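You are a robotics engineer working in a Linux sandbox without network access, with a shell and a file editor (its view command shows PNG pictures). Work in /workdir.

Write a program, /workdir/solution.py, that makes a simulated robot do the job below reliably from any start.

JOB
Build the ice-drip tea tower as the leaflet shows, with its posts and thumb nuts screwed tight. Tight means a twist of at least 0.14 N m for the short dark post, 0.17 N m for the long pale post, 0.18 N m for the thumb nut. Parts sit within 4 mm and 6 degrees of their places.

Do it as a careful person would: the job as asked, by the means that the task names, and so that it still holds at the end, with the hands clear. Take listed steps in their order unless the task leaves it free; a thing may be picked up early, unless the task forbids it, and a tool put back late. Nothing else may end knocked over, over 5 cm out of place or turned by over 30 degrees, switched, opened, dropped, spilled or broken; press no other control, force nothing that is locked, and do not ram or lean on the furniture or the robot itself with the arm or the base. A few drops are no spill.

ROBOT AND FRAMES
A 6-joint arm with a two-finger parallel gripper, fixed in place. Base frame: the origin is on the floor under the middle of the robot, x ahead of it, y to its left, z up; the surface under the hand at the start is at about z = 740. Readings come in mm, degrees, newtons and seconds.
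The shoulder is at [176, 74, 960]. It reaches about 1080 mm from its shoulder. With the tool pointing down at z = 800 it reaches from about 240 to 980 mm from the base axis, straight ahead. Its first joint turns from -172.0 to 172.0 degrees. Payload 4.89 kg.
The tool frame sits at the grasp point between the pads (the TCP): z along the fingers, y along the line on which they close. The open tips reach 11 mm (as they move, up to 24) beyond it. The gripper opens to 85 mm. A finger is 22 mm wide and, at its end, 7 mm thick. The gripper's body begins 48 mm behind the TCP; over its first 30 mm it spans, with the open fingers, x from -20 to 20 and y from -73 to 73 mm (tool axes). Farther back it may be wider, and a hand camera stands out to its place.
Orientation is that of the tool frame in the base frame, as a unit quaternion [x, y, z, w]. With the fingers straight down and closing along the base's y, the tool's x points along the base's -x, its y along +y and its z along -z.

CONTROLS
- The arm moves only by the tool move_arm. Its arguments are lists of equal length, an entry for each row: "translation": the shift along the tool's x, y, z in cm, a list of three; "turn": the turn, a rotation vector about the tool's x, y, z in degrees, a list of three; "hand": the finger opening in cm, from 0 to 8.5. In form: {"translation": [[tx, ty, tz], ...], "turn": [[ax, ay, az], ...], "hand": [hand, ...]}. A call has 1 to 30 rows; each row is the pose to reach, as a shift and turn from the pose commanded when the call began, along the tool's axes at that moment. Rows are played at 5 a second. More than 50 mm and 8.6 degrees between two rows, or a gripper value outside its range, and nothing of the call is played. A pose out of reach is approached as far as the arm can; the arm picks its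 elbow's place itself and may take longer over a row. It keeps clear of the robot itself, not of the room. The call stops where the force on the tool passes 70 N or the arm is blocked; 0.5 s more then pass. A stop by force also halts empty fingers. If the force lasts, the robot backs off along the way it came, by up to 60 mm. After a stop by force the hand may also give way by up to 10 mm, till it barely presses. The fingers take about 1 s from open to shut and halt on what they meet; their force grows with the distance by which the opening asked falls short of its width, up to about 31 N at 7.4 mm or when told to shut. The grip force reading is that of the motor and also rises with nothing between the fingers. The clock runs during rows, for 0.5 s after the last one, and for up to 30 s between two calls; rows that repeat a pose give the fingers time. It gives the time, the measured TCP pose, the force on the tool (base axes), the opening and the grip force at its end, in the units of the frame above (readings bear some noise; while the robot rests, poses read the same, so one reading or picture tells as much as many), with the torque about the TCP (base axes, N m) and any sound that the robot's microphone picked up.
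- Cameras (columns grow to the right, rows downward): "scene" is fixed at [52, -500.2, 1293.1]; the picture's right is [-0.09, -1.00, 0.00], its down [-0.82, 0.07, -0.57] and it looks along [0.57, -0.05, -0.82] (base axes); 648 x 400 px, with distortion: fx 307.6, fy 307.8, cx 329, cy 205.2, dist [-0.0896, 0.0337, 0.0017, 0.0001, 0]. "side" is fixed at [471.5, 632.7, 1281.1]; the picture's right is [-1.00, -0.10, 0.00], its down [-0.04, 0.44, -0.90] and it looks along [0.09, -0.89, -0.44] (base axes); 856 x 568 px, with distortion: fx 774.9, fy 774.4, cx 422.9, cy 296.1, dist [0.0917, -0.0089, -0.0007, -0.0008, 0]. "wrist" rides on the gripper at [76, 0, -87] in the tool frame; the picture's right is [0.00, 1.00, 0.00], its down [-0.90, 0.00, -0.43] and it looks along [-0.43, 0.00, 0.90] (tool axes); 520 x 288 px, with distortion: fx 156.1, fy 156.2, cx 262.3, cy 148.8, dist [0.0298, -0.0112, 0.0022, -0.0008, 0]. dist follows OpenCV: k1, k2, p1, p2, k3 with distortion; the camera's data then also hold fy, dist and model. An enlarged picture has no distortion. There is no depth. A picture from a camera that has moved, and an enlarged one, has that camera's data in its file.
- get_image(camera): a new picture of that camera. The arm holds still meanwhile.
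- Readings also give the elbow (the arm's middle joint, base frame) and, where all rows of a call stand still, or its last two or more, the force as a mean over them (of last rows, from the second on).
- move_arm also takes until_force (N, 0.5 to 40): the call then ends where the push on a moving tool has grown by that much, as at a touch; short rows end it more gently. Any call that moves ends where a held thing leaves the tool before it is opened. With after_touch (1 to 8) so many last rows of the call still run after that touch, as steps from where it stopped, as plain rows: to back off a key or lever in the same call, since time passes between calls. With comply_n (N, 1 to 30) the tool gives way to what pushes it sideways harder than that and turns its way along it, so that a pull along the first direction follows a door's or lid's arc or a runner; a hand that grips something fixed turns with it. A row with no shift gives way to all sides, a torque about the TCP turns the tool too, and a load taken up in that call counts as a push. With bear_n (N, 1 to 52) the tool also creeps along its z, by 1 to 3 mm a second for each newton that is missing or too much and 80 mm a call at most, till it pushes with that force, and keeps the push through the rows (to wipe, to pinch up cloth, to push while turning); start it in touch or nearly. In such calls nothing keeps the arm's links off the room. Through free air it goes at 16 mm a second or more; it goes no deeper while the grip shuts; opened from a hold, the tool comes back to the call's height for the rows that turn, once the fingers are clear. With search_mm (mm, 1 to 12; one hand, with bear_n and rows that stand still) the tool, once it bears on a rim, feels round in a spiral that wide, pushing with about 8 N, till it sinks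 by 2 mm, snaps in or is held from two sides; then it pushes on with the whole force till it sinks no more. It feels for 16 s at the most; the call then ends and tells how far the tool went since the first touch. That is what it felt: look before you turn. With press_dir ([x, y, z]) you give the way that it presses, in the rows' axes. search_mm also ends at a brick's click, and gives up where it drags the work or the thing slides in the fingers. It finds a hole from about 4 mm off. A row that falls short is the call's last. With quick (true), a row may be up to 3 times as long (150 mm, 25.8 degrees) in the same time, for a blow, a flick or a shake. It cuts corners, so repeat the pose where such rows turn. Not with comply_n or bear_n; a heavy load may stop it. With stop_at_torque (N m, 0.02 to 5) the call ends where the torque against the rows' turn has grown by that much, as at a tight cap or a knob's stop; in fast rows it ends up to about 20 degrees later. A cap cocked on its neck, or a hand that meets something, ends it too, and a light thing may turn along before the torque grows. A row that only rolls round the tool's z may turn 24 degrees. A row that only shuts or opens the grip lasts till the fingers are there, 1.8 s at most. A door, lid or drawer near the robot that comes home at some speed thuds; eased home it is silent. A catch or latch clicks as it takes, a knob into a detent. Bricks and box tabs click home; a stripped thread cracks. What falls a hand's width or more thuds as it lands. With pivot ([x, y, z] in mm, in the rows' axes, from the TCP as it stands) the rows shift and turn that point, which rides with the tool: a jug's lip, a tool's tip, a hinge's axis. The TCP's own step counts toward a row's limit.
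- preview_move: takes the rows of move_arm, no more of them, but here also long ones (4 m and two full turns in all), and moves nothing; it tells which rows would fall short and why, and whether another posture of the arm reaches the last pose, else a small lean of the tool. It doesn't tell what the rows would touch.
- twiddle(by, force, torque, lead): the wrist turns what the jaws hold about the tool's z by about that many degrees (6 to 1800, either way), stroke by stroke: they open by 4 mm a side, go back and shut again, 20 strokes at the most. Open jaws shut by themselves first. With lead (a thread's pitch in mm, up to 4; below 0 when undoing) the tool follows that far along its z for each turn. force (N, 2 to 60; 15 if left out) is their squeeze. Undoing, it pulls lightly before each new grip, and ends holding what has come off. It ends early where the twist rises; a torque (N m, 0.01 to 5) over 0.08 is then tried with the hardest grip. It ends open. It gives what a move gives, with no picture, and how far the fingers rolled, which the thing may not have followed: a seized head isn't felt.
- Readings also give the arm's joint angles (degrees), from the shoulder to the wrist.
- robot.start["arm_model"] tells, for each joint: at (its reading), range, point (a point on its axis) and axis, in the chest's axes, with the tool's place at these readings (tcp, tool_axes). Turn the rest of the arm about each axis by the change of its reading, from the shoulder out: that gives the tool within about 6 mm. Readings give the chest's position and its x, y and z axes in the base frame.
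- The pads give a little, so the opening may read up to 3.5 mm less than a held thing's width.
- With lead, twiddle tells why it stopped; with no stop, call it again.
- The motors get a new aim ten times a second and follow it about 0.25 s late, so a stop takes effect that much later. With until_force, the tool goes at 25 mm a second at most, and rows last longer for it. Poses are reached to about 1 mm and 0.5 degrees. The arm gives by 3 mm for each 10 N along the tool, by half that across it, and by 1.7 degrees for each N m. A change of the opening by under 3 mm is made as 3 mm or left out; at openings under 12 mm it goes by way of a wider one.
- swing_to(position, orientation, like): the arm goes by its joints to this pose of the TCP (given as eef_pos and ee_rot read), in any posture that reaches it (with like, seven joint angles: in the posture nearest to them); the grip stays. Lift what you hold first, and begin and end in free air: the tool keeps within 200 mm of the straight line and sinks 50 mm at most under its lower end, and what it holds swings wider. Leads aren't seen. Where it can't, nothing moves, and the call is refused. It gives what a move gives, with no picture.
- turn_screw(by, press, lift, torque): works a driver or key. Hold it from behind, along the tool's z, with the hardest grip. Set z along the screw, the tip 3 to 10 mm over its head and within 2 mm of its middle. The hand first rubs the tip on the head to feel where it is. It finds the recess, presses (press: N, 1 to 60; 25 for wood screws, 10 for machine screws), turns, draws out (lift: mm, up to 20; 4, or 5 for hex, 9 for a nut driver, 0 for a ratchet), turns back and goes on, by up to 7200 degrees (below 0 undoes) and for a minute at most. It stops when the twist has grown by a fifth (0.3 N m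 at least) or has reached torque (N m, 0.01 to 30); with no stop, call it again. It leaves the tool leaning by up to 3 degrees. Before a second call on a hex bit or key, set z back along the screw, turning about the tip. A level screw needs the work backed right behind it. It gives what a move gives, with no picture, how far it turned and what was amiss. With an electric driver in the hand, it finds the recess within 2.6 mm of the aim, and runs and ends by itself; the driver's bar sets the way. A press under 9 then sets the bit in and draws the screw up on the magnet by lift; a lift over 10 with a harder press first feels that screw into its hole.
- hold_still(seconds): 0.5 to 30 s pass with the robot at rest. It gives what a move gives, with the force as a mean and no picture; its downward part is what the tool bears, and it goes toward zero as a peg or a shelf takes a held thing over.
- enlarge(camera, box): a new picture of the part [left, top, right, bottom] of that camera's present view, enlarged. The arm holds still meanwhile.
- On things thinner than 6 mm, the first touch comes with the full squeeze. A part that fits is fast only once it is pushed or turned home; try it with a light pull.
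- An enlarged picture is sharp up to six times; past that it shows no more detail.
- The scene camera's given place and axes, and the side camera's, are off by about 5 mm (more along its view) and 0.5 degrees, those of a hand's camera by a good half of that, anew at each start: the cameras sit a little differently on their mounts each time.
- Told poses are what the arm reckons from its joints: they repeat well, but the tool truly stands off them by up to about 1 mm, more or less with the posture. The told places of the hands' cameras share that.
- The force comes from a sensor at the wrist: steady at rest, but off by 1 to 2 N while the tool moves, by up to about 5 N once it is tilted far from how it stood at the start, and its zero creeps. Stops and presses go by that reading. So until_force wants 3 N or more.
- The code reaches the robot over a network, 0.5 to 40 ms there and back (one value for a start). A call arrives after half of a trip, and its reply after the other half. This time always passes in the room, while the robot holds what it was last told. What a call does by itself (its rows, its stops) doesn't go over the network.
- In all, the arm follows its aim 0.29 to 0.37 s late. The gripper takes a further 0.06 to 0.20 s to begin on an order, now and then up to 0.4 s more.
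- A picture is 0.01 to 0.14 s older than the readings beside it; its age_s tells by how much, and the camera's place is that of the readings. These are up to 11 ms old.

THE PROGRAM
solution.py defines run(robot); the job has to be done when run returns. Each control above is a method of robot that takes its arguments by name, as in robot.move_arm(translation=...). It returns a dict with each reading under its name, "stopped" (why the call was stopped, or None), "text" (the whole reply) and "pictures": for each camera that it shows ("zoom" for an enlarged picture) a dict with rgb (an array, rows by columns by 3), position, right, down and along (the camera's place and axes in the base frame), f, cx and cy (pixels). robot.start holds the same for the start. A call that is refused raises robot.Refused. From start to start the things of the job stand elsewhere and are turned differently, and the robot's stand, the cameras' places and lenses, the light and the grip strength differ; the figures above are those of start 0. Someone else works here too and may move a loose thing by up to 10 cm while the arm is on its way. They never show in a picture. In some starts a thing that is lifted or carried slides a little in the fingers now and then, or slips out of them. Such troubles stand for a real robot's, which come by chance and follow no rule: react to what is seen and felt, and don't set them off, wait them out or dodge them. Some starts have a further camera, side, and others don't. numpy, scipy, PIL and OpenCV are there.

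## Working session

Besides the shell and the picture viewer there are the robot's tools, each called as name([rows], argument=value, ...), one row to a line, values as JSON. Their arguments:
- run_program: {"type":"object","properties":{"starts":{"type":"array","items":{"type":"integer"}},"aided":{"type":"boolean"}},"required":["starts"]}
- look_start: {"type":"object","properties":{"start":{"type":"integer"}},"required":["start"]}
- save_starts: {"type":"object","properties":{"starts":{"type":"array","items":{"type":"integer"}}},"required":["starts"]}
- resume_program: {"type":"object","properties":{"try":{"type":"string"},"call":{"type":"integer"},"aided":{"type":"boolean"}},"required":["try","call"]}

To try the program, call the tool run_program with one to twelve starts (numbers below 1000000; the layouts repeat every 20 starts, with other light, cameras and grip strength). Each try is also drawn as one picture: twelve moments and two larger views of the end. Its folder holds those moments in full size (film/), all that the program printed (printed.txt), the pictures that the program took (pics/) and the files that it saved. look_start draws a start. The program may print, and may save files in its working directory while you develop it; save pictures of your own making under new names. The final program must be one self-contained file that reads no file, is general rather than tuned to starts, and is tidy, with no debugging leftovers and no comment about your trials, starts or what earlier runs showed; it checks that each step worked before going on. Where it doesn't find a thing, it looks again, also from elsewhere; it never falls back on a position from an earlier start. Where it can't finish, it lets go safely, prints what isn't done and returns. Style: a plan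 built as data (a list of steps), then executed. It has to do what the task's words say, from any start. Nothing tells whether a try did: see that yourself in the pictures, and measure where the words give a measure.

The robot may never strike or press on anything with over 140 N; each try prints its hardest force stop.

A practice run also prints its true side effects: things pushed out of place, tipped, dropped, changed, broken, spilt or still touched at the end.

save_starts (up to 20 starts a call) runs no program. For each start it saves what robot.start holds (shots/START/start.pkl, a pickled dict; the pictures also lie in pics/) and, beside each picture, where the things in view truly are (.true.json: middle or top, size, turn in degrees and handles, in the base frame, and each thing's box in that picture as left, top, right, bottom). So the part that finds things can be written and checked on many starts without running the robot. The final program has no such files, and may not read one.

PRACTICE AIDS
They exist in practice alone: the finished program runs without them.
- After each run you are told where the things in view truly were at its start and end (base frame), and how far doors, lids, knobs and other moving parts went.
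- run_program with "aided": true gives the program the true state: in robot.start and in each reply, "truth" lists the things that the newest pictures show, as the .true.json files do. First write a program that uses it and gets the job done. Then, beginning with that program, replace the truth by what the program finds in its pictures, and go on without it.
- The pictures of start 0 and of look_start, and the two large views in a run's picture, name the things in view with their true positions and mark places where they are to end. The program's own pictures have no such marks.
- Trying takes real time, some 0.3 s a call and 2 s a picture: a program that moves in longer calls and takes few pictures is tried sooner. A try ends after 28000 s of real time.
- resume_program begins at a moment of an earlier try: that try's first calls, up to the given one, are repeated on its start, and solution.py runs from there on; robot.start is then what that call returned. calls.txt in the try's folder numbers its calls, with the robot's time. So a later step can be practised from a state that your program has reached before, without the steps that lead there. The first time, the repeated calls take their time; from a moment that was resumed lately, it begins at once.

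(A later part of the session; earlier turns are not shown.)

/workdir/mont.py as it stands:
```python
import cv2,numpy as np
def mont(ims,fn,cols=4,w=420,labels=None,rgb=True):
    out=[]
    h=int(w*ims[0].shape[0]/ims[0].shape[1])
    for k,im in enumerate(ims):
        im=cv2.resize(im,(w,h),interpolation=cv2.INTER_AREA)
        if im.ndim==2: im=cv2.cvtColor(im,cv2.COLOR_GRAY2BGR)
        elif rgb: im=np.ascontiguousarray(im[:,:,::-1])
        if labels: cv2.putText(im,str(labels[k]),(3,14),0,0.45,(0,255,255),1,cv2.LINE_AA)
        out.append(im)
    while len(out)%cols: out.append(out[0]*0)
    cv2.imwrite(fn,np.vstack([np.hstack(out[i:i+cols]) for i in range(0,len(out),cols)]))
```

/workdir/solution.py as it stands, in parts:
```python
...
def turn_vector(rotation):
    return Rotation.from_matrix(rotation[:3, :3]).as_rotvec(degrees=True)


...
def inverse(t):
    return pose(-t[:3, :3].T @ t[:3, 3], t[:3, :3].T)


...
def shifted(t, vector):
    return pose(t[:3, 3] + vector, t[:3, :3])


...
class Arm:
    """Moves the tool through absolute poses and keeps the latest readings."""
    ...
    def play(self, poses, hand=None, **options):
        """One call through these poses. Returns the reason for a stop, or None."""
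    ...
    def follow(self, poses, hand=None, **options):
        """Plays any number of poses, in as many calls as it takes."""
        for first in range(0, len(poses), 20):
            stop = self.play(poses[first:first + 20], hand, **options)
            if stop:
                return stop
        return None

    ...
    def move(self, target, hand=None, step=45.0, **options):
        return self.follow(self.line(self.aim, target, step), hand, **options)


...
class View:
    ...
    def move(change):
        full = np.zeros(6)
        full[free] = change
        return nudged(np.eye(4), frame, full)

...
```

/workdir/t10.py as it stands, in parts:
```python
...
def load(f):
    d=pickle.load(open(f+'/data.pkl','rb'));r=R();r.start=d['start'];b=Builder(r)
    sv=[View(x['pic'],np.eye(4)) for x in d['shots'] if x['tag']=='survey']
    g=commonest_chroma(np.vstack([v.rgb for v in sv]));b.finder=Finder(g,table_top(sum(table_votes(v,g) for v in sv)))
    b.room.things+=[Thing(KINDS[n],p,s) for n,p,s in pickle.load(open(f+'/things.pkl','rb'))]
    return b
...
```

```bash
cd /workdir && cat src/z_dev.py dev_extra.py dev.py sh.py; for s in 0 21; do echo == $s; cat runs/009_start$s/log.txt | cut -c1-220; done
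```

```text
# ---------------- development hooks (not part of the final program) ----------------
import pickle, time, traceback, os
np.set_printoptions(precision=2, suppress=True, linewidth=200)
_log = open('log.txt', 'w')
_S = dict(calls=0, pics=0, t=0.0, b=None, depth=0, truth=None)
def LOG(*a):
    print(f"[{_S['t']:6.1f} c{_S['calls']} p{_S['pics']}]" + ' ' * _S['depth'], *a, file=_log, flush=True)
def P6(T):
    return f"{T[:3,3].round(1)} r{turn_vector(T).round(1)}"
def brief(x):
    if isinstance(x, Thing): return f"<{x.name} {x.middle.round(1)} tilt{x.tilt:.0f} s{x.score:.2f}>"
    if isinstance(x, Grasp): return f"<grasp {x.part.name} yaw{x.yaw:.0f} lean{x.lean} skew{x.skew:.0f} open{x.opening:.0f} along{x.along}>"
    if isinstance(x, Step): return x.label
    if isinstance(x, View): return f"view{getattr(x,'number','')}"
    if isinstance(x, np.ndarray) and x.shape == (4, 4): return f"T{x[:3,3].round(1)}"
    if isinstance(x, (tuple, list)): return '(' + ','.join(brief(y) for y in x[:6]) + ')'
    if isinstance(x, float): return f"{x:.2f}"
    return str(x)
class _Robot:
    def __init__(self, robot):
        self._r = robot; self.start = robot.start; self.Refused = robot.Refused
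    def __getattr__(self, name):
        f = getattr(self._r, name)
        def call(**k):
            r = f(**k); _S['calls'] += 1
            if r.get('truth'): _S['truth'] = r['truth']
            if 't' in r: _S['t'] = r['t']
            if name == 'enlarge': _S['pics'] += 1
            elif name == 'move_arm':
                o = {a: b for a, b in k.items() if a not in ('translation', 'turn', 'hand')}
                if o or r['stopped'] or len(k['hand']) == 1:
                    LOG('  . move', len(k['hand']), 'hand', round(k['hand'][-1] * 10, 1), o or '', r['stopped'] or '', np.array(r['eef_pos']), 'F', np.array(r['force']), 'op', r['opening'], r['gripper_force'], r.get('sound', '') or '')
            else: LOG('  .', name, k, ' | '.join(l for l in r['text'].split('\n') if not l.startswith(('ee_rot', 'joint', 'elbow', 'chest', 'gripper_f', 'force')))[:900])
            return r
        return call
def _trace(cls, *names):
    for name in names:
        def make(f, name):
            def g(self, *a, **k):
                LOG('>', name, *[brief(x) for x in a]); _S['depth'] += 1; t0 = time.process_time()
                try: r = f(self, *a, **k)
                finally: _S['depth'] -= 1
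                dt = time.process_time() - t0
                if r is not None or dt > 3: LOG('<', name, brief(r), f'cpu{dt:.1f}' if dt > 1 else '')
                return r
            return g
        if hasattr(cls, name): setattr(cls, name, make(getattr(cls, name), name))
def _state():
    b = _S['b']
    return dict(things=[(t.name, t.place.copy(), t.score) for t in b.room.things], mount=b.camera.mount.copy(), tool=b.arm.tool.copy(), opening=b.arm.opening,
                held=None if b.held is None else b.room.things.index(b.held), hold=b.hold, built={k: b.room.things.index(v) for k, v in b.built.items()},
                grey=None if b.finder is None else b.finder.grey, bias=b.camera.bias.copy(), on_tool=b.camera.on_tool.copy(), truth=_S['truth'])
_take = Camera.take
def take(self, box):
    v = _take(self, box); v.number = _S['pics']
    os.makedirs('views', exist_ok=True)
    pickle.dump(dict(told=v.told, f=v.f, centre=v.centre, rgb=cv2.imencode('.png', v.raw)[1], covers=v.covers, state=_state()), open(f'views/{v.number:03d}.pkl', 'wb'))
    return v
Camera.take = take
_init = View.__init__
def init(self, picture, *a):
    _init(self, picture, *a); self.raw = picture['rgb']
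View.__init__ = init
_binit = Builder.__init__
def binit(self, robot):
    _binit(self, robot); _S['b'] = self
    if RESUME:
        st = pickle.load(open(RESUME, 'rb'))
        self.room.things += [Thing(KINDS[n], p, s) for n, p, s in st['things']]
        self.built = {k: self.room.things[i] for k, i in st['built'].items()}
        self.camera.mount[:] = st['mount']; self.camera.bias = st['bias']; self.camera.on_tool = st['on_tool']
        self.finder = Finder(st['grey'], np.unpackbits(st['cells'])[:GRID[..., 0].size].reshape(GRID.shape[:2]) > 0)
        self.survey = lambda: None
        PLAN[:] = [s for s in PLAN if s.label not in self.built]
Builder.__init__ = binit
_put = Builder.put
def put(self, step):
    st = _state(); st['cells'] = np.packbits(self.finder.cells)
    pickle.dump(st, open(f"state_{_S['calls']}.pkl", 'wb'))
    if STOP == step.label: raise SystemError('dev stop')
    return _put(self, step)
Builder.put = put
exec(open('/workdir/dev_extra.py').read())
_run = run
def run(robot):
    if RESUME:
        robot.start.update({k: v for k, v in pickle.load(open(os.path.dirname(RESUME) + '/start.pkl', 'rb')).items() if k not in robot.start or k in ('pictures', 'arm_model')})
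    pickle.dump(dict(robot.start), open('start.pkl', 'wb'))
    _S['truth'] = robot.start.get('truth')
    try: _run(_Robot(robot))
    except Exception:
        LOG(traceback.format_exc()); print(traceback.format_exc()[-300:])
    if _S['b'] is not None: print('built', len(_S['b'].built) - 1, 't', _S['t'])
_track = Handler.track
def true_of(part):
    c = [t for t in _S['truth'] or () if t['name'].endswith(part.name) and np.linalg.norm(t['centre'] - part.middle) < 25]
    return (f"TRUE d{(c[0]['centre'] - part.middle).round(1)} tilt{c[0]['tilt']}") if c else ''
def track(self, view):
    h = self.hold.copy(); r = _track(self, view); c = apply(inverse(h), Z * 15)
    LOG('  track', brief(view), 'fit-hold', apply(self.fitted, c) - Z * 15, turn_vector(self.fitted @ inverse(h))[1].round(1), 'change', apply(self.hold, c) - Z * 15, turn_vector(self.hold @ inverse(h))[1].round(1), 'support', brief(r), true_of(self.held), f'own tilt{self.held.tilt:.1f}'); return r
Handler.track = track
_confirm = Handler.confirm
def confirm(self, part, view):
    p = part.place.copy(); m = part.middle; r = _confirm(self, part, view)
    LOG('  confirm', brief(view), r, brief(part), 'moved', part.middle - m, turn_vector(part.place @ inverse(p))[2].round(1)); return r
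Handler.confirm = confirm
_ct = Builder.check_tower
def ct(self, view, step):
    p = self.built['base'].place.copy(); s = self.seat_of(step); r = _ct(self, view, step)
    LOG('  tower', brief(view), 'base', (self.built['base'].place - p)[:2, 3], turn_vector(self.built['base'].place @ inverse(p))[2].round(2), 'seat', (self.seat_of(step) - s)[:2, 3]); return r
Builder.check_tower = ct
_sv = Scout.survey
def sv(self):
    _sv(self); LOG('mount', P6(self.camera.mount), 'bias', self.camera.bias)
    for t in self.room.things: LOG('   ', brief(t))
Scout.survey = sv
_trace(Builder, 'put', 'take', 'park', 'lower', 'screw', 'release', 'next_move', 'find_again', 'survey', 'scan_table')
import pickle,glob,sys,time,json,os
from mont import mont
for f in sorted(glob.glob('/workdir/src/[a-y]_*.py')): exec(compile(open(f).read(),f,'exec'))
np.set_printoptions(precision=2,suppress=True,linewidth=170)
NAMES={'tower base':'base','glass beaker':'beaker','tower shelf':'shelf','seat ring':'ring','leaf funnel':'leaf funnel','leaf basket':'basket','drip plate':'plate','ice funnel':'ice funnel','funnel lid':'lid','valve needle':'needle','short dark post':'dark post','long pale post':'pale post','thumb nut':'nut'}
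def draw(view,items,zoom=1,crop=None):
    im=(255*np.clip(view.rgb/255*1.3,0,1)).astype(np.uint8)
    im=cv2.resize(im,None,fx=zoom,fy=zoom,interpolation=cv2.INTER_CUBIC)
    for sh,T in items:
        p,uv,n=view.outline(sh,T)
        for q in uv[view.inside(uv,0)]:
            q=(q+0.5)*zoom-0.5
            cv2.circle(im,(int(q[0]*16),int(q[1]*16)),10,(0,255,0),-1,cv2.LINE_AA,4)
    if crop:
        c=(view.project(crop[0])+0.5)*zoom;r=crop[1]*view.scale(crop[0])*zoom
        im=cv2.getRectSubPix(im,(int(2*r),int(2*r)),tuple(map(float,c)))
    return im
def tpose(t):
    n=NAMES[t['name']]
    return n,pose([*t['centre'][:2],t['foot_top_z'][0]],turn(Z*t['yaw']))
def loadview(run,n):
    d=pickle.load(open(f'/workdir/runs/{run}/views/{n:03d}.pkl','rb'));st=d['state'];T=d['told']
    pic=dict(rgb=cv2.imdecode(d['rgb'],1),position=T[:3,3],right=T[:3,0],down=T[:3,1],along=T[:3,2],f=d['f'],cx=d['centre'][0],cy=d['centre'][1])
    v=View(pic,st['mount'],d['covers']);v.raw=pic['rgb'];v.st=st;v.tool=st['tool']
    v.things=[Thing(KINDS[n],p,s) for n,p,s in st['things']]
    v.held=None if st['held'] is None else v.things[st['held']]
    if v.held: v.held.place=st['tool']@st['hold']
    return v
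def show(run,ns,fn='v/a.png',cols=2,w=800,overlay=True,gain=1.5):
    ims=[]
    for n in ns:
        v=loadview(run,n);z=2
        im=cv2.resize((255*np.clip(v.raw/255*gain,0,1)**0.85).astype(np.uint8),None,fx=z,fy=z,interpolation=cv2.INTER_CUBIC)
        for t in v.things if overlay else ():
            if apply(inverse(v.pose),t.middle)[2]<20: continue
            p,uv,_=v.outline(t.shape,t.place,[s for o in v.things if o is not t for s in o.solids])
            for q in uv[v.inside(uv,0)]:
                q=(q+0.5)*z-0.5;cv2.circle(im,(int(q[0]*16),int(q[1]*16)),20,(0,255,0),-1,cv2.LINE_AA,4)
        ims.append(im)
    mont(ims,fn,cols=cols,w=w,labels=list(ns))
from dev import *
a=sys.argv[2:];ov='-n' not in a;a=[x for x in a if x!='-n'];cols=2 if len(a)<=6 else 3
show(sys.argv[1],[int(x) for x in a],cols=cols,w=1600//cols,overlay=ov)
== 0
[   0.0 c0 p0] > survey
[   0.0 c0 p0]  > scan_table
[  32.2 c31 p15]  < scan_table (view1,view2,view3,view4,view5,view6) cpu1.9
[  47.5 c39 p19]  mount [-1.   0.5 -1.8] r[-0.2  0.2  0.2] bias [-0.92 -0.3   0.  ]
[  47.5 c39 p19]      <base [ 479.8 -373.7  756.5] tilt0 s0.73>
[  47.5 c39 p19]      <leaflet [ 929.2 -395.9  870.4] tilt60 s0.76>
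[  47.5 c39 p19]      <rack [ 388.2 -643.9  756. ] tilt0 s0.84>
[  47.5 c39 p19]      <shelf [ 694.  -218.3  757. ] tilt0 s0.80>
[  47.5 c39 p19]      <shelf [ 741.5 -295.   757. ] tilt0 s0.79>
[  47.5 c39 p19]      <ring [ 165.9 -682.2  749. ] tilt0 s0.87>
[  47.5 c39 p19]      <ring [ 484.  -181.2  749. ] tilt0 s0.85>
[  47.5 c39 p19]      <plate [ 123.7 -512.1  748. ] tilt0 s0.80>
[  47.5 c39 p19]      <dark post [700.7  17.5 752.5] tilt90 s0.68>
[  47.5 c39 p19]      <dark post [851.1 -34.6 752.5] tilt90 s0.68>
[  47.5 c39 p19]      <lid [ 316.7 -547.   748.5] tilt0 s0.85>
[  47.5 c39 p19]      <pale post [592.3 -54.7 796.8] tilt0 s0.64>
[  47.5 c39 p19]      <pale post [ 563.7 -100.6  796.8] tilt0 s0.63>
[  47.5 c39 p19]      <nut [ 605.2 -177.5  748.5] tilt0 s0.84>
[  47.5 c39 p19]      <nut [ 372.9 -286.8  748.5] tilt0 s0.82>
[  47.5 c39 p19]      <beaker [ 230.6 -486.6  773. ] tilt0 s0.50>
[  47.5 c39 p19]      <basket [ 645.8 -559.8  758. ] tilt0 s0.66>
[  47.5 c39 p19]      <leaf funnel [ 258.7 -655.3  776. ] tilt0 s0.82>
[  47.5 c39 p19]      <needle [ 321.8 -711.1  795.8] tilt0 s0.57>
[  47.5 c39 p19]      <ice funnel [ 591.1 -723.7  786. ] tilt0 s0.40>
[  47.5 c39 p19] < survey None cpu10.6
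[  47.5 c39 p19] > put first dark post
[  47.5 c39 p19]  > next_move <dark post [851.1 -34.6 752.5] tilt90 s0.68> T[ 513.2 -307.7  764. ]
[  47.5 c39 p19]  < next_move (<grasp dark post yaw-13 lean0 skew90 open49 along0>,T[847.6 170.3 752.5]) cpu1.3
[  47.5 c39 p19]  > take <grasp dark post yaw-13 lean0 skew90 open49 along0>
[  60.2 c41 p20]     confirm view20 True <dark post [851.3 -34.3 752.5] tilt90 s0.76> moved [0.21 0.33 0.  ] 0.1
[  62.6 c43 p21]     confirm view21 True <dark post [851.4 -34.6 752.5] tilt90 s0.69> moved [ 0.1 -0.3  0. ] 0.0
[  64.7 c44 p21]     . move 7 hand 48.9 {'until_force': 5}  [852.7 -34.9 766.2] F [ 0.1 -0.1  0.3] op 49.1 0.0 
[  64.7 c45 p22]     confirm view22 True <dark post [851.7 -34.5 752.5] tilt90 s0.68> moved [0.24 0.08 0.  ] -0.0
[  66.8 c46 p22]     . move 1 hand 19.9   [852.6 -34.9 766.3] F [ 0.1 -0.4  0.2] op 28.3 30.4 
[  66.8 c47 p23]     track view23 fit-hold [ 0.45  0.29 -0.03] 0.2 change [0. 0. 0.] 0.0 support 0.71 TRUE d[ 0.4  0.7 -0.5] tilt90 own tilt90.0
[  68.0 c48 p23]  < take True 
[  68.0 c48 p23]  > park T[847.6 170.3 752.5] 28.88
[  74.1 c51 p24]     track view24 fit-hold [ 0.42 -0.05 -0.05] 0.1 change [-0.03  0.   -0.02] -0.1 support 0.70 TRUE d[0.6 0.1 0.4] tilt90 own tilt90.0
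[  75.0 c52 p24]     . move 1 hand 19.9   [799.5 159.7 803.7] F [ 0.3 -0.1  0.1] op 28.3 30.6 
[  75.0 c52 p24]   > lower T[799.  159.8 766.3] 0
[  78.2 c53 p24]      . move 18 hand 19.9 {'until_force': 4} stopped in row 14: the force on the tool changed by as much as was asked; the commanded pose now lies on the row's line, as far along as the tool got [799.6 15
[  78.2 c53 p24]   < lower 0.12 
[  78.2 c53 p24]   > release 28.88
[  79.5 c54 p24]      . move 1 hand 40.9   [799.6 159.7 766.4] F [0.2 0.  0.7] op 41.2 0.1 
[  81.1 c55 p24]  > next_move <dark post [800.  160.  752.5] tilt90 s0.68> T[ 513.2 -307.7  764. ]
[  81.1 c55 p24]  < next_move (<grasp dark post yaw-168 lean-36 skew54 open49 along0>,T[800. 160. 740.]) 
[  81.1 c55 p24]  > take <grasp dark post yaw-168 lean-36 skew54 open49 along0>
[  84.0 c57 p25]     confirm view25 True <dark post [801.  159.7 752.5] tilt90 s0.81> moved [ 0.99 -0.25  0.  ] 0.1
[  85.5 c59 p26]     confirm view26 True <dark post [800.8 159.7 752.5] tilt90 s0.78> moved [-0.18 -0.07  0.  ] -0.0
[  87.6 c60 p26]     . move 7 hand 48.9 {'until_force': 5}  [788.8 157.2 768.2] F [0.3 0.6 1.2] op 49.1 0.2 
[  87.6 c61 p27]     confirm view27 True <dark post [800.7 159.6 752.5] tilt90 s0.81> moved [-0.08 -0.07  0.  ] -0.0
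[  89.7 c62 p27]     . move 1 hand 19.9   [788.7 157.2 768.2] F [0.2 0.8 1.4] op 28.8 30.0 
[  89.7 c63 p28]     track view28 fit-hold [-0.74  0.35  0.65] 1.2 change [0. 0. 0.] 0.0 support 0.76 TRUE d[ 0.3  0.1 -0.5] tilt90 own tilt90.0
[  90.9 c64 p28]  < take True 
[  90.9 c64 p28]  > park T[800. 160. 740.] 28.88
[  97.6 c67 p29]     track view29 fit-hold [-0.43 -0.25  0.6 ] 1.2 change [ 0.31  0.   -0.05] -0.0 support 0.73 TRUE d[0.3 0.6 0.7] tilt0 own tilt0.4
[  98.5 c68 p29]     . move 1 hand 19.9   [784.1 159.3 839.3] F [-0.2  1.2  1.3] op 28.8 30.3 
[  98.5 c68 p29]   > lower T[784.5 160.  801.3] 0
[ 101.8 c69 p29]      . move 18 hand 19.9 {'until_force': 4} stopped in row 14: the force on the tool changed by as much as was asked; the commanded pose now lies on the row's line, as far along as the tool got [784.4 15
[ 101.8 c69 p29]   < lower 0.25 
[ 101.8 c69 p29]   > release 28.88
[ 103.1 c70 p29]      . move 1 hand 40.9   [784.3 159.3 801.5] F [-0.3  0.9  1.6] op 40.3 0.1 
[ 104.7 c71 p29]  > next_move <dark post [800.  160.  788.8] tilt0 s0.81> T[ 513.2 -307.7  764. ]
[ 104.7 c71 p29]  < next_move (<grasp dark post yaw390 lean0 skew0 open45 along0>,None) 
[ 104.7 c71 p29]  > take <grasp dark post yaw390 lean0 skew0 open45 along0>
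[ 107.2 c73 p30]     confirm view30 True <dark post [800.6 159.5 788.8] tilt0 s0.75> moved [ 0.64 -0.55  0.  ] -0.1
[ 108.0 c74 p30]     . move 1 hand 45.0   [800.5 160.6 872.7] F [-0.1  0.1  0.5] op 45.6 0.0 
[ 108.0 c75 p31]     confirm view31 True <dark post [800.5 159.6 788.8] tilt0 s0.75> moved [-0.14  0.18  0.  ] 0.3
< truncated lines 232-241 >
...0
[ 123.4 c85 p34]     . move 19 hand 16.0 {'until_force': 4} stopped in row 11: the force on the tool changed by as much as was asked; the commanded pose now lies on the row's line, as far along as the tool got [ 513.7 -3
[ 123.4 c85 p34]  < lower 3.79 
[ 123.4 c86 p35]  > screw first dark post <grasp dark post yaw390 lean0 skew0 open45 along0> T[ 513.2 -307.7  764. ]
[ 124.6 c87 p35]     . move 1 hand 35.0   [ 513.9 -307.   837.8] F [-0.1  0.2  0.1] op 34.9 0.0 
[ 202.0 c90 p35]     . twiddle {'by': 1440, 'force': 20, 'torque': 0.18900000000000003, 'lead': 1.25} t: 202.0 | eef_pos: [513.6, -306.9, 833.4] | mean force: [-0.04, 0.43, -0.04] | wrist_torque: [-0.11, -0.04, 0.01] | o
[ 202.0 c90 p35]  > release 25
[ 203.4 c91 p35]     . move 1 hand 37.0   [ 513.6 -306.9  833.4] F [ 0.1  0.7 -0.1] op 37.6 0.0 
[ 204.7 c93 p36] < put None cpu3.2
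[ 204.7 c93 p36] > put second dark post
[ 204.7 c93 p36]  > next_move <dark post [700.7  17.5 752.5] tilt90 s0.68> T[ 446.1 -439.6  764. ]
[ 204.7 c93 p36]  < next_move (<grasp dark post yaw3 lean36 skew54 open49 along0>,T[720.  20. 740.]) 
[ 204.7 c93 p36]  > take <grasp dark post yaw3 lean36 skew54 open49 along0>
[ 208.2 c95 p37]     confirm view37 True <dark post [700.8  17.3 752.5] tilt90 s0.75> moved [ 0.03 -0.2   0.  ] -0.0
[ 209.7 c97 p38]     confirm view38 True <dark post [700.7  17.3 752.5] tilt90 s0.76> moved [-0.04  0.01  0.  ] 0.0
[ 211.7 c98 p38]     . move 7 hand 48.9 {'until_force': 5}  [689.3  16.6 768.9] F [0.  0.9 1. ] op 48.3 0.0 
[ 211.7 c99 p39]     confirm view39 True <dark post [701.4  17.7 752.5] tilt90 s0.70> moved [0.72 0.34 0.  ] 0.0
[ 213.2 c100 p39]     . move 1 hand 19.9   [689.3  16.6 768.9] F [-0.2  0.5  1.2] op 28.8 25.1 
[ 213.2 c101 p40]     track view40 fit-hold [ 0.31 -0.14 -0.49] -0.0 change [ 0. -0.  0.] 0.0 support 0.69 TRUE d[-0.5  0.7 -0.5] tilt90 own tilt90.0
[ 214.5 c102 p40]  < take True 
[ 214.5 c102 p40]  > park T[720.  20. 740.] 28.88
[ 218.6 c104 p41]     track view41 fit-hold [-0.58  0.18 -0.48] 0.0 change [-0.9  -0.    0.01] 0.0 support 0.83 TRUE d[-0.2  1.3  1.3] tilt0 own tilt0.2
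[ 219.4 c105 p41]     . move 1 hand 19.9   [734.5  11.8 840.3] F [-1.2 -0.3 -1. ] op 28.8 24.5 
[ 219.4 c105 p41]   > lower T[733.7  12.1 801.7] 0
[ 223.0 c106 p41]      . move 18 hand 19.9 {'until_force': 4} stopped in row 15: the force on the tool changed by as much as was asked; the commanded pose now lies on the row's line, as far along as the tool got [734.7  
[ 223.0 c106 p41]   < lower -0.77 
[ 223.0 c106 p41]   > release 28.88
[ 224.3 c107 p41]      . move 1 hand 40.9   [734.7  11.7 800.9] F [-1.  -0.6 -0.3] op 40.7 0.1 
[ 225.7 c108 p41]  > next_move <dark post [720.   20.  788.8] tilt0 s0.70> T[ 446.1 -439.6  764. ]
[ 225.7 c108 p41]  < next_move (<grasp dark post yaw-0 lean0 skew0 open45 along0>,None) 
[ 225.7 c108 p41]  > take <grasp dark post yaw-0 lean0 skew0 open45 along0>
[ 228.2 c110 p42]     confirm view42 True <dark post [720.9  20.3 788.8] tilt0 s0.75> moved [0.86 0.29 0.  ] 0.0
[ 229.1 c111 p42]     . move 1 hand 45.0   [721.1  20.  873.2] F [-0.1  0.2  0.3] op 44.7 0.0 
[ 229.1 c112 p43]     confirm view43 True <dark post [720.8  20.4 788.8] tilt0 s0.74> moved [-0.06  0.13  0.  ] -0.0
[ 232.3 c113 p43]     . move 13 hand 45.0 {'until_force': 5}  [720.6  20.  809.7] F [0.1 0.  0.1] op 44.7 0.0 
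[ 232.3 c114 p44]     confirm view44 True <dark post [721.   20.3 788.8] tilt0 s0.77> moved [ 0.19 -0.12  0.  ] 0.1
[ 233.8 c115 p44]     . move 1 hand 16.0   [720.6  20.  809.9] F [-0.1  0.1  0.4] op 24.8 25.7 
[ 233.8 c116 p45]     track view45 fit-hold [-0.4   0.13  0.54] 0.1 change [0. 0. 0.] 0.0 support 0.72 TRUE d[-1.   1.   0.3] tilt0 own tilt0.1
[ 235.1 c117 p45]  < take True 
[ 239.4 c119 p46]    track view46 fit-hold [-0.2   0.24  0.26] 0.0 change [ 0.2   0.   -0.28] -0.1 support 0.65 TRUE d[0.5 1.2 0.4] tilt0 own tilt0.1
[ 239.4 c119 p46]    tower view46 base [-0.09 -0.59] 0.02 seat [-0.07 -0.6 ]
[ 240.2 c120 p46]    . move 1 hand 16.0   [ 445.1 -440.3  853.4] F [ 0.1  0.  -0.3] op 24.8 25.9 
[ 240.2 c120 p46]  > lower T[ 445.9 -440.   833.6] 10
[ 241.9 c121 p46]     . move 19 hand 16.0 {'until_force': 4} stopped in row 6: the force on the tool changed by as much as was asked; the commanded pose now lies on the row's line, as far along as the tool got [ 444.8 -4
[ 241.9 c121 p46]  < lower 9.99 
[ 241.9 c121 p46] Traceback (most recent call last):
  File "solution.py", line 1716, in run
    try: _run(_Robot(robot))
         ~~~~^^^^^^^^^^^^^^^
  File "solution.py", line 1599, in run
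    builder.put(step)
    ~~~~~~~~~~~^^^^^^
  File "solution.py", line 1644, in g
    try: r = f(self, *a, **k)
             ~^^^^^^^^^^^^^^^
  File "solution.py", line 1684, in put
    return _put(self, step)
  File "solution.py", line 1573, in put
    raise Trouble(f'the {step.name} stands {short:.0f} mm proud')
<run_path>.Trouble: the dark post stands 10 mm proud

== 21
[   0.0 c0 p0] > survey
[   0.0 c0 p0]  > scan_table
[   0.9 c1 p0]     . move 1 hand 85.0   [ 319.6 -404.1 1069.7] F [ 0.1 -0.3 -0.5] op 85.1 0.1 
[  34.3 c30 p14]  < scan_table (view1,view2,view3,view4,view5,view6) cpu1.9
[  49.9 c38 p18]  mount [0.  1.4 1.7] r[-0.3 -0.2  0.3] bias [ 1.01 -0.51  0.  ]
[  49.9 c38 p18]      <base [ 495.3 -450.   756.5] tilt0 s0.73>
[  49.9 c38 p18]      <leaflet [ 851.  -558.   870.4] tilt60 s0.73>
[  49.9 c38 p18]      <rack [ 329.7 -754.8  756. ] tilt0 s0.86>
[  49.9 c38 p18]      <shelf [ 796.7 -341.4  757. ] tilt0 s0.87>
[  49.9 c38 p18]      <shelf [ 720.5 -293.1  757. ] tilt0 s0.77>
[  49.9 c38 p18]      <ring [ 401.4 -370.9  749. ] tilt0 s0.88>
[  49.9 c38 p18]      <ring [ 625.  -760.6  749. ] tilt0 s0.82>
[  49.9 c38 p18]      <plate [ 324.9 -585.9  748. ] tilt0 s0.77>
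[  49.9 c38 p18]      <dark post [804.1 -70.1 752.5] tilt90 s0.72>
[  49.9 c38 p18]      <dark post [ 640.7 -111.5  752.5] tilt90 s0.70>
[  49.9 c38 p18]      <lid [ 545.5 -852.8  748.5] tilt0 s0.80>
[  49.9 c38 p18]      <pale post [ 564.9 -301.   796.8] tilt0 s0.65>
[  49.9 c38 p18]      <pale post [ 695.7 -172.8  796.8] tilt0 s0.61>
[  49.9 c38 p18]      <nut [ 181.2 -556.6  748.5] tilt0 s0.87>
[  49.9 c38 p18]      <nut [ 524.6 -244.   748.5] tilt0 s0.86>
[  49.9 c38 p18]      <beaker [ 158.  -670.2  773. ] tilt0 s0.50>
[  49.9 c38 p18]      <ice funnel [ 556.  -628.5  786. ] tilt0 s0.47>
[  49.9 c38 p18]      <basket [ 209.8 -917.2  758. ] tilt0 s0.63>
[  49.9 c38 p18]      <leaf funnel [ 623.2 -530.8  776. ] tilt0 s0.82>
[  49.9 c38 p18]      <needle [ 262.1 -820.7  795.8] tilt0 s0.63>
[  49.9 c38 p18] < survey None cpu9.8
[  49.9 c38 p18] > put first dark post
[  49.9 c38 p18]  > next_move <dark post [804.1 -70.1 752.5] tilt90 s0.72> T[ 536.2 -388.4  764. ]
[  49.9 c38 p18]  < next_move (<grasp dark post yaw-142 lean-36 skew54 open49 along0>,T[800. -60. 740.]) 
[  49.9 c38 p18]  > take <grasp dark post yaw-142 lean-36 skew54 open49 along0>
[  64.2 c41 p19]     confirm view19 True <dark post [803.9 -70.3 752.5] tilt90 s0.77> moved [-0.16 -0.12  0.  ] 0.0
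[  65.8 c43 p20]     confirm view20 True <dark post [804.1 -70.1 752.5] tilt90 s0.72> moved [0.21 0.16 0.  ] -0.1
[  68.0 c44 p20]     . move 7 hand 48.9 {'until_force': 5}  [794.9 -77.7 768.1] F [-1.1 -0.5 -1.8] op 49.2 0.1 
[  68.0 c45 p21]     confirm view21 True <dark post [803.9 -69.9 752.5] tilt90 s0.76> moved [-0.18  0.2   0.  ] 0.0
[  70.3 c46 p21]     . move 1 hand 19.9   [794.8 -77.7 768.1] F [-0.8 -0.7 -1.8] op 28.8 38.1 
[  70.3 c47 p22]     track view22 fit-hold [ 0.34 -0.42 -0.24] 0.2 change [0. 0. 0.] 0.0 support 0.78 TRUE d[-0.3  0.4 -0.5] tilt90 own tilt90.0
[  71.7 c48 p22]  < take True 
[  71.7 c48 p22]  > park T[800. -60. 740.] 28.88
[  78.0 c51 p23]     track view23 fit-hold [0.79 0.17 0.12] 1.2 change [0.45 0.   0.37] 1.0 support 0.75 TRUE d[-2.   0.2 -0.4] tilt0 own tilt1.0
[  79.0 c52 p23]     . move 1 hand 19.9   [784.5 -55.9 839. ] F [-0.6 -1.1 -1.1] op 28.8 38.6 
[  79.0 c52 p23]   > lower T[784.7 -55.9 801.1] 0
[  82.2 c53 p23]      . move 18 hand 19.9 {'until_force': 4} stopped in row 13: the force on the tool changed by as much as was asked; the commanded pose now lies on the row's line, as far along as the tool got [785.3 -5
[  82.2 c53 p23]   < lower 1.28 
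[  82.2 c53 p23]   > release 28.88
[  83.5 c54 p23]      . move 1 hand 40.9   [785.3 -56.2 802.4] F [-0.5 -1.1 -0.4] op 41.6 0.0 
[  85.3 c55 p23]  > next_move <dark post [800.  -60.  788.8] tilt0 s0.76> T[ 536.2 -388.4  764. ]
[  85.3 c55 p23]  < next_move (<grasp dark post yaw315 lean0 skew0 open45 along0>,None) 
[  85.3 c55 p23]  > take <grasp dark post yaw315 lean0 skew0 open45 along0>
[  87.8 c57 p24]     confirm view24 True <dark post [800.  -60.8 788.8] tilt0 s0.78> moved [ 0.01 -0.81  0.  ] -0.1
[  88.8 c58 p24]     . move 1 hand 45.0   [799.4 -60.4 873.1] F [-0.3 -0.8  0.3] op 45.5 0.0 
[  88.8 c59 p25]     confirm view25 True <dark post [800.  -60.6 788.8] tilt0 s0.77> moved [-0.04  0.16  0.  ] -0.0
[  92.2 c60 p25]     . move 13 hand 45.0 {'until_force': 5}  [800.1 -60.6 809.7] F [-0.6 -0.5  0.4] op 45.5 0.1 
[  92.2 c61 p26]     confirm view26 True <dark post [800.1 -60.9 788.8] tilt0 s0.78> moved [ 0.18 -0.24  0.  ] 0.0
[  94.5 c62 p26]     . move 1 hand 16.0   [800.2 -60.6 809.8] F [-0.6 -0.4  0.3] op 24.8 38.0 
[  94.5 c63 p27]     track view27 fit-hold [-0.12 -0.29  0.14] -0.0 change [-0.  0.  0.] 0.0 support 0.76 TRUE d[-1.3  0.7  0.2] tilt0 own tilt0.1
[  95.9 c64 p27]  < take True 
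[  99.7 c66 p28]    track view28 fit-hold [-0.07  0.07 -0.18] -0.1 change [ 0.05  0.   -0.32] -0.1 support 0.72 TRUE d[-0.3  0.9  0.4] tilt0 own tilt0.1
[  99.7 c66 p28]    tower view28 base [0.14 0.16] 0.05 seat [0.09 0.19]
[ 100.7 c67 p28]    . move 1 hand 16.0   [ 536.  -387.8  851.2] F [-0.3 -0.5 -1.2] op 24.8 38.1 
[ 100.7 c67 p28]  > lower T[ 536.3 -388.1  833.5] 10
[ 103.0 c68 p28]     . move 19 hand 16.0 {'until_force': 4} stopped in row 9: the force on the tool changed by as much as was asked; the commanded pose now lies on the row's line, as far along as the tool got [ 536.1 -38
[ 103.0 c68 p28]  < lower 3.92 
[ 103.0 c69 p29]  > screw first dark post <grasp dark post yaw315 lean0 skew0 open45 along0> T[ 536.3 -388.2  764. ]
[ 104.4 c70 p29]     . move 1 hand 35.0   [ 535.7 -388.   837.4] F [-0.4  0.  -0.1] op 34.7 0.0 
[ 173.7 c73 p29]     . twiddle {'by': 1440, 'force': 20, 'torque': 0.18900000000000003, 'lead': 1.25} t: 173.7 | eef_pos: [536.0, -387.3, 834.4] | mean force: [-0.22, 0.36, -0.52] | wrist_torque: [-0.06, -0.06, -0.01] | 
[ 209.4 c74 p29]     . twiddle {'by': 1440, 'force': 20, 'torque': 0.18900000000000003, 'lead': 1.25} t: 209.4 | eef_pos: [536.0, -387.3, 834.1] | mean force: [-0.23, 0.14, 0.1] | wrist_torque: [-0.04, -0.02, -0.01] | op
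[ 209.4 c74 p29]  > release 25
[ 210.3 c75 p29]     . move 1 hand 37.0   [ 536.  -387.3  834.1] F [-0.3  0.3  0.1] op 37.3 0.1 
[ 211.6 c77 p30] > put second dark post
[ 211.6 c77 p30]  > next_move <dark post [ 640.7 -111.5  752.5] tilt90 s0.70> T[ 454.5 -511.5  764. ]
[ 211.6 c77 p30]  < next_move (<grasp dark post yaw180 lean12 skew78 open49 along-12>,T[680. -20. 740.]) 
[ 211.6 c77 p30]  > take <grasp dark post yaw180 lean12 skew78 open49 along-12>
[ 216.6 c79 p31]     confirm view31 True <dark post [ 641.  -111.4  752.5] tilt90 s0.77> moved [0.29 0.14 0.  ] -0.2
[ 218.2 c81 p32]     confirm view32 True <dark post [ 641.3 -111.3  752.5] tilt90 s0.67> moved [0.34 0.07 0.  ] 0.0
[ 220.4 c82 p32]     . move 7 hand 48.9 {'until_force': 5}  [ 637.1 -110.9  768.5] F [ 0.2 -0.6  0.2] op 49.2 0.0 
[ 220.4 c83 p33]     confirm view33 True <dark post [ 641.2 -111.4  752.5] tilt90 s0.70> moved [-0.14 -0.1   0.  ] 0.0
[ 222.7 c84 p33]     . move 1 hand 19.9   [ 637.  -110.8  768.7] F [ 0.2 -0.1  0.3] op 28.8 34.1 
[ 222.7 c85 p34]     track view34 fit-hold [-0.15  0.13  0.08] 0.1 change [0. 0. 0.] 0.0 support 0.70 TRUE d[-0.2  0.8 -0.5] tilt90 own tilt90.0
[ 224.1 c86 p34]  < take True 
[ 224.1 c86 p34]  > park T[680. -20. 740.] 28.88
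[ 231.0 c89 p35]     track view35 fit-hold [-0.79 -0.27 -0.65] 0.0 change [-0.64  0.   -0.72] -0.1 support 0.83 TRUE d[0.4 0.3 0.1] tilt0 own tilt0.2
[ 231.9 c90 p35]     . move 1 hand 19.9   [689.6 -30.6 823.1] F [ 0.1 -1.4 -3.9] op 28.8 34.3 
[ 231.9 c90 p35]   > lower T[690.9 -30.9 785. ] 0
[ 235.2 c91 p35]      . move 18 hand 19.9 {'until_force': 4} stopped in row 14: the force on the tool changed by as much as was asked; the commanded pose now lies on the row's line, as far along as the tool got [689.7 -3
[ 235.2 c91 p35]   < lower 0.77 
[ 235.2 c91 p35]   > release 28.88
[ 236.6 c92 p35]      . move 1 hand 40.9   [689.7 -30.5 785.8] F [-0.2 -0.8 -3. ] op 41.2 0.1 
[ 238.3 c93 p35]  > next_move <dark post [680.  -20.  788.8] tilt0 s0.70> T[ 454.5 -511.5  764. ]
[ 238.3 c93 p35]  < next_move (<grasp dark post yaw-15 lean0 skew0 open45 along0>,None) 
[ 238.3 c93 p35]  > take <grasp dark post yaw-15 lean0 skew0 open45 along0>
[ 241.4 c95 p36]     confirm view36 True <dark post [679.2 -19.7 788.8] tilt0 s0.80> moved [-0.82  0.27  0.  ] -0.1
[ 242.4 c96 p36]     . move 1 hand 45.0   [678.9 -19.4 872.9] F [0.3 0.4 0.1] op 45.3 0.0 
[ 242.4 c97 p37]     confirm view37 True <dark post [679.5 -20.  788.8] tilt0 s0.80> moved [ 0.3  -0.28  0.  ] -0.2
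[ 245.8 c98 p37]     . move 13 hand 45.0 {'until_force': 5}  [679.8 -19.7 809.3] F [-0.1 -0.1  0.1] op 45.3 0.0 
[ 245.8 c99 p38]     confirm view38 True <dark post [679.3 -19.7 788.8] tilt0 s0.82> moved [-0.23  0.32  0.  ] 0.2
[ 248.1 c100 p38]     . move 1 hand 16.0   [679.8 -19.7 809.3] F [-0.1 -0.2  0.1] op 24.8 38.1 
[ 248.1 c101 p39]     track view39 fit-hold [-0.37  0.06  0.21] -0.1 change [-0. -0.  0.] 0.0 support 0.78 TRUE d[-0.3  0.6  0.3] tilt0 own tilt0.1
[ 249.5 c102 p39]  < take True 
[ 253.9 c104 p40]    track view40 fit-hold [-0.11 -0.19  0.4 ] -0.1 change [ 0.26 -0.    0.19] -0.0 support 0.71 TRUE d[-0.2  0.6  0.3] tilt0 own tilt0.3
[ 253.9 c104 p40]    tower view40 base [-1.23 -0.23] -0.1 seat [-1.34 -0.16]
[ 254.9 c105 p40]    . move 1 hand 16.0   [ 453.9 -512.   854.8] F [-0.2  0.1 -0.3] op 24.8 38.6 
[ 254.9 c105 p40]  > lower T[ 453.5 -512.4  833.5] 10
[ 257.1 c106 p40]     . move 19 hand 16.0 {'until_force': 4} stopped in row 8: the force on the tool changed by as much as was asked; the commanded pose now lies on the row's line, as far along as the tool got [ 454.1 -5
[ 257.1 c106 p40]  < lower 10.01 
[ 257.1 c106 p40] Traceback (most recent call last):
  File "solution.py", line 1716, in run
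    try: _run(_Robot(robot))
         ~~~~^^^^^^^^^^^^^^^
  File "solution.py", line 1599, in run
    builder.put(step)
    ~~~~~~~~~~~^^^^^^
  File "solution.py", line 1644, in g
    try: r = f(self, *a, **k)
             ~^^^^^^^^^^^^^^^
  File "solution.py", line 1684, in put
    return _put(self, step)
  File "solution.py", line 1573, in put
    raise Trouble(f'the {step.name} stands {short:.0f} mm proud')
<run_path>.Trouble: the dark post stands 10 mm proud
```

```bash
cd /workdir && for s in 0 21 26 39; do echo == $s; grep -E -A5 "tower view" runs/009_start$s/log.txt | grep -v Traceback | sed -e 's/the force on the tool changed.*tool got//' | cut -c1-200; grep twiddle runs/009_start$s/log.txt | cut -c1-900; done; cat runs/009_start0/printed.txt | tail -30 | cut -c1-300
```

```text
== 0
[ 119.8 c83 p34]    tower view34 base [-0.16  0.13] -0.08 seat [-0.07  0.08]
[ 120.7 c84 p34]    . move 1 hand 16.0   [ 513.5 -306.8  854. ] F [0.2 0.  0. ] op 24.8 26.1 
[ 120.7 c84 p34]  > lower T[ 512.9 -307.5  833.6] 10
[ 123.4 c85 p34]     . move 19 hand 16.0 {'until_force': 4} stopped in row 11:  [ 513.7 -306.8  837.4] F [ 0.   0.1 -2.5] op 24.8 25.9 
[ 123.4 c85 p34]  < lower 3.79 
[ 123.4 c86 p35]  > screw first dark post <grasp dark post yaw390 lean0 skew0 open45 along0> T[ 513.2 -307.7  764. ]
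--
[ 239.4 c119 p46]    tower view46 base [-0.09 -0.59] 0.02 seat [-0.07 -0.6 ]
[ 240.2 c120 p46]    . move 1 hand 16.0   [ 445.1 -440.3  853.4] F [ 0.1  0.  -0.3] op 24.8 25.9 
[ 240.2 c120 p46]  > lower T[ 445.9 -440.   833.6] 10
[ 241.9 c121 p46]     . move 19 hand 16.0 {'until_force': 4} stopped in row 6:  [ 444.8 -439.6  843.6] F [ 0.3 -0.3  0.1] op 24.8 25.3 
[ 241.9 c121 p46]  < lower 9.99 
[ 202.0 c90 p35]     . twiddle {'by': 1440, 'force': 20, 'torque': 0.18900000000000003, 'lead': 1.25} t: 202.0 | eef_pos: [513.6, -306.9, 833.4] | mean force: [-0.04, 0.43, -0.04] | wrist_torque: [-0.11, -0.04, 0.01] | opening: 40.3 | fingers rolled: 1053.0 | strokes: 8 | stopped: the twist at the wrist rose to the torque asked for
== 21
[  99.7 c66 p28]    tower view28 base [0.14 0.16] 0.05 seat [0.09 0.19]
[ 100.7 c67 p28]    . move 1 hand 16.0   [ 536.  -387.8  851.2] F [-0.3 -0.5 -1.2] op 24.8 38.1 
[ 100.7 c67 p28]  > lower T[ 536.3 -388.1  833.5] 10
[ 103.0 c68 p28]     . move 19 hand 16.0 {'until_force': 4} stopped in row 9:  [ 536.1 -387.2  837.4] F [-0.4  1.1 -0.9] op 24.8 38.0 
[ 103.0 c68 p28]  < lower 3.92 
[ 103.0 c69 p29]  > screw first dark post <grasp dark post yaw315 lean0 skew0 open45 along0> T[ 536.3 -388.2  764. ]
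--
[ 253.9 c104 p40]    tower view40 base [-1.23 -0.23] -0.1 seat [-1.34 -0.16]
[ 254.9 c105 p40]    . move 1 hand 16.0   [ 453.9 -512.   854.8] F [-0.2  0.1 -0.3] op 24.8 38.6 
[ 254.9 c105 p40]  > lower T[ 453.5 -512.4  833.5] 10
[ 257.1 c106 p40]     . move 19 hand 16.0 {'until_force': 4} stopped in row 8:  [ 454.1 -511.8  843.5] F [-0.3 -0.3  0.4] op 24.8 38.4 
[ 257.1 c106 p40]  < lower 10.01 
[ 173.7 c73 p29]     . twiddle {'by': 1440, 'force': 20, 'torque': 0.18900000000000003, 'lead': 1.25} t: 173.7 | eef_pos: [536.0, -387.3, 834.4] | mean force: [-0.22, 0.36, -0.52] | wrist_torque: [-0.06, -0.06, -0.01] | opening: 37.5 | fingers rolled: 880.0 | strokes: 6
[ 209.4 c74 p29]     . twiddle {'by': 1440, 'force': 20, 'torque': 0.18900000000000003, 'lead': 1.25} t: 209.4 | eef_pos: [536.0, -387.3, 834.1] | mean force: [-0.23, 0.14, 0.1] | wrist_torque: [-0.04, -0.02, -0.01] | opening: 37.3 | fingers rolled: 181.0 | strokes: 4 | stopped: the twist at the wrist rose to the torque asked for
== 26
[  86.8 c62 p27]    tower view27 base [ 0.27 -0.15] 0.04 seat [ 0.22 -0.17]
[  87.6 c63 p27]    . move 1 hand 16.0   [ 558.3 -409.   855.7] F [ 0.1  0.3 -0.3] op 24.8 44.2 
[  87.6 c63 p27]  > lower T[ 557.4 -409.   833.8] 10
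[  89.7 c64 p27]     . move 19 hand 16.0 {'until_force': 4} stopped in row 8:  [ 558.1 -409.   843.9] F [ 0.3  0.3 -0.2] op 24.8 44.1 
[  89.7 c64 p27]  < lower 10.13 
== 39
[  96.6 c70 p31]    tower view31 base [0.04 0.44] -0.08 seat [0.13 0.38]
[  97.5 c71 p31]    . move 1 hand 16.0   [ 510.7 -302.6  853.1] F [ 0.3  0.1 -0.5] op 24.9 38.4 
[  97.5 c71 p31]  > lower T[ 511.1 -302.1  834.3] 10
[  99.9 c72 p31]     . move 19 hand 16.0 {'until_force': 4} stopped in row 10:  [ 510.6 -301.7  837.8] F [-0.3  0.  -0.2] op 24.9 38.2 
[  99.9 c72 p31]  < lower 3.55 
[  99.9 c73 p32]  > screw first dark post <grasp dark post yaw-30 lean0 skew0 open45 along0> T[ 511.3 -302.4  764. ]
--
[ 239.1 c107 p43]    tower view43 base [-3.53  1.19] -1.75 seat [-5.44  2.41]
[ 240.0 c108 p43]    . move 1 hand 16.0   [ 428.5 -426.8  854. ] F [-0.1  0.6 -0.4] op 24.9 38.0 
[ 240.0 c108 p43]  > lower T[ 428.1 -426.3  834.1] 10
[ 241.9 c109 p43]     . move 19 hand 16.0 {'until_force': 4} stopped in row 7:  [ 428.5 -426.3  843.8] F [ 0.3 -0.3  0.3] op 24.9 38.7 
[ 241.9 c109 p43]  < lower 9.65 
[ 169.3 c77 p32]     . twiddle {'by': 1440, 'force': 20, 'torque': 0.18900000000000003, 'lead': 1.25} t: 169.3 | eef_pos: [510.6, -301.4, 835.5] | mean force: [0.19, -0.02, -0.45] | wrist_torque: [0.01, 0.01, 0.01] | opening: 38.0 | fingers rolled: 880.0 | strokes: 6
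[ 203.7 c78 p32]     . twiddle {'by': 1440, 'force': 20, 'torque': 0.18900000000000003, 'lead': 1.25} t: 203.7 | eef_pos: [510.8, -301.8, 835.5] | mean force: [0.69, -0.27, -0.29] | wrist_torque: [0.03, 0.12, -0.01] | opening: 38.0 | fingers rolled: 182.0 | strokes: 4 | stopped: the twist at the wrist rose to the torque asked for
e 1644, in g
    try: r = f(self, *a, **k)
             ~^^^^^^^^^^^^^^^
  File "solution.py", line 1684, in put
    return _put(self, step)
  File "solution.py", line 1573, in put
    raise Trouble(f'the {step.name} stands {short:.0f} mm proud')
<run_path>.Trouble: the dark post stands 10 mm proud

built 1 t 241.9
```

```bash
cd /workdir && python3 sh.py 009_start0 34 35 36 46 && ls runs/009_start0
```

```text
calls.txt
film
film.png
log.txt
pics
printed.txt
solution.py
start.pkl
state_39.pkl
state_93.pkl
views
```

View /workdir/v/a.png

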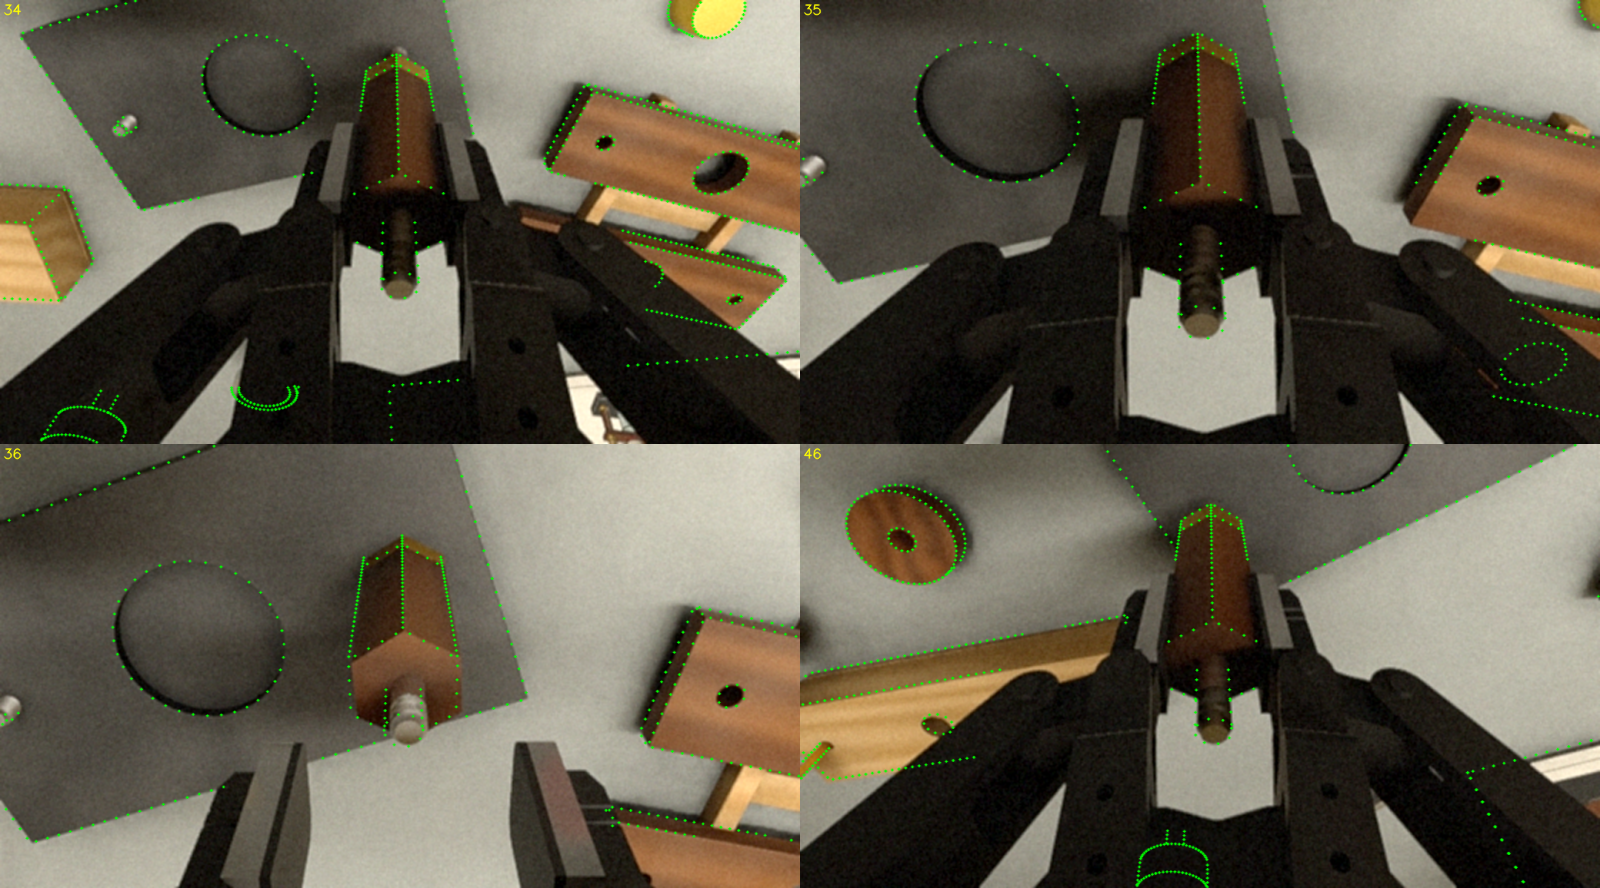

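```bash
cd /workdir && cat > xb.sh <<'EOF'
#!/bin/bash
# xb.sh exp.py : sources + experiment
cd /workdir
(cat src/[a-y]_*.py; echo; cat $1) > solution.py; python3 -m py_compile solution.py
EOF
chmod +x xb.sh; cat > x1.py <<'EOF'
import pickle
np.set_printoptions(precision=2, suppress=True, linewidth=200)
def run(robot):
    robot.start.update({k: v for k, v in pickle.load(open('/workdir/runs/009_start0/start.pkl', 'rb')).items() if k not in robot.start or k in ('pictures', 'arm_model')})
    arm = Arm(robot); arm.hand = 16
    f = open('log.txt', 'w')
    def rep(tag):
        print(tag, 't', arm.reply['t'], 'pos', arm.tool[:3, 3], 'err', (arm.tool - arm.aim)[:3, 3], turn_vector(arm.tool @ inverse(arm.aim)), 'F', arm.force, arm.reply['wrist_torque'], arm.reply['stopped'], file=f, flush=True)
    rep('start')
    home = shifted(arm.aim, Z * 30)
    arm.move(home); rep('up')
    for d in ([20, 0, 0], [-20, 0, 0], [0, 20, 0], [0, -20, 0], [0, 0, 20], [20, 0, 0], [-20, 0, 0]):
        arm.move(shifted(home, d)); rep(f'  out{d}')
        arm.move(home); rep('  back')
    for i in range(3):
        arm.play([home]); rep('same')
    for d in ([.3, 0, 0], [.6, 0, 0], [.9, 0, 0], [.6, 0, 0], [.3, 0, 0], [0, 0, 0], [0, .3, 0], [0, .6, 0], [0, .3, 0], [0, 0, 0]):
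        arm.play([shifted(home, d)]); rep(f'small{d}')
    for h in (5, 10, 15, 20, 25):
        arm.play([shifted(home, -Z * h)]); rep(f'down{h}')
    arm.follow([shifted(home, -Z * h) for h in np.arange(26, 36)], until_force=4); rep('touch')
    arm.play([arm.aim] * 3, bear_n=6, search_mm=3); rep('search'); print(arm.reply['text'], file=f)
    arm.play([arm.aim] * 3); rep('still')
EOF
./xb.sh x1.py; tail -5 runs/009_start0/calls.txt
```

```text
117 235.1 s move_arm
118 239.4 s move_arm
119 239.4 s enlarge
120 240.2 s move_arm
121 241.9 s move_arm
```

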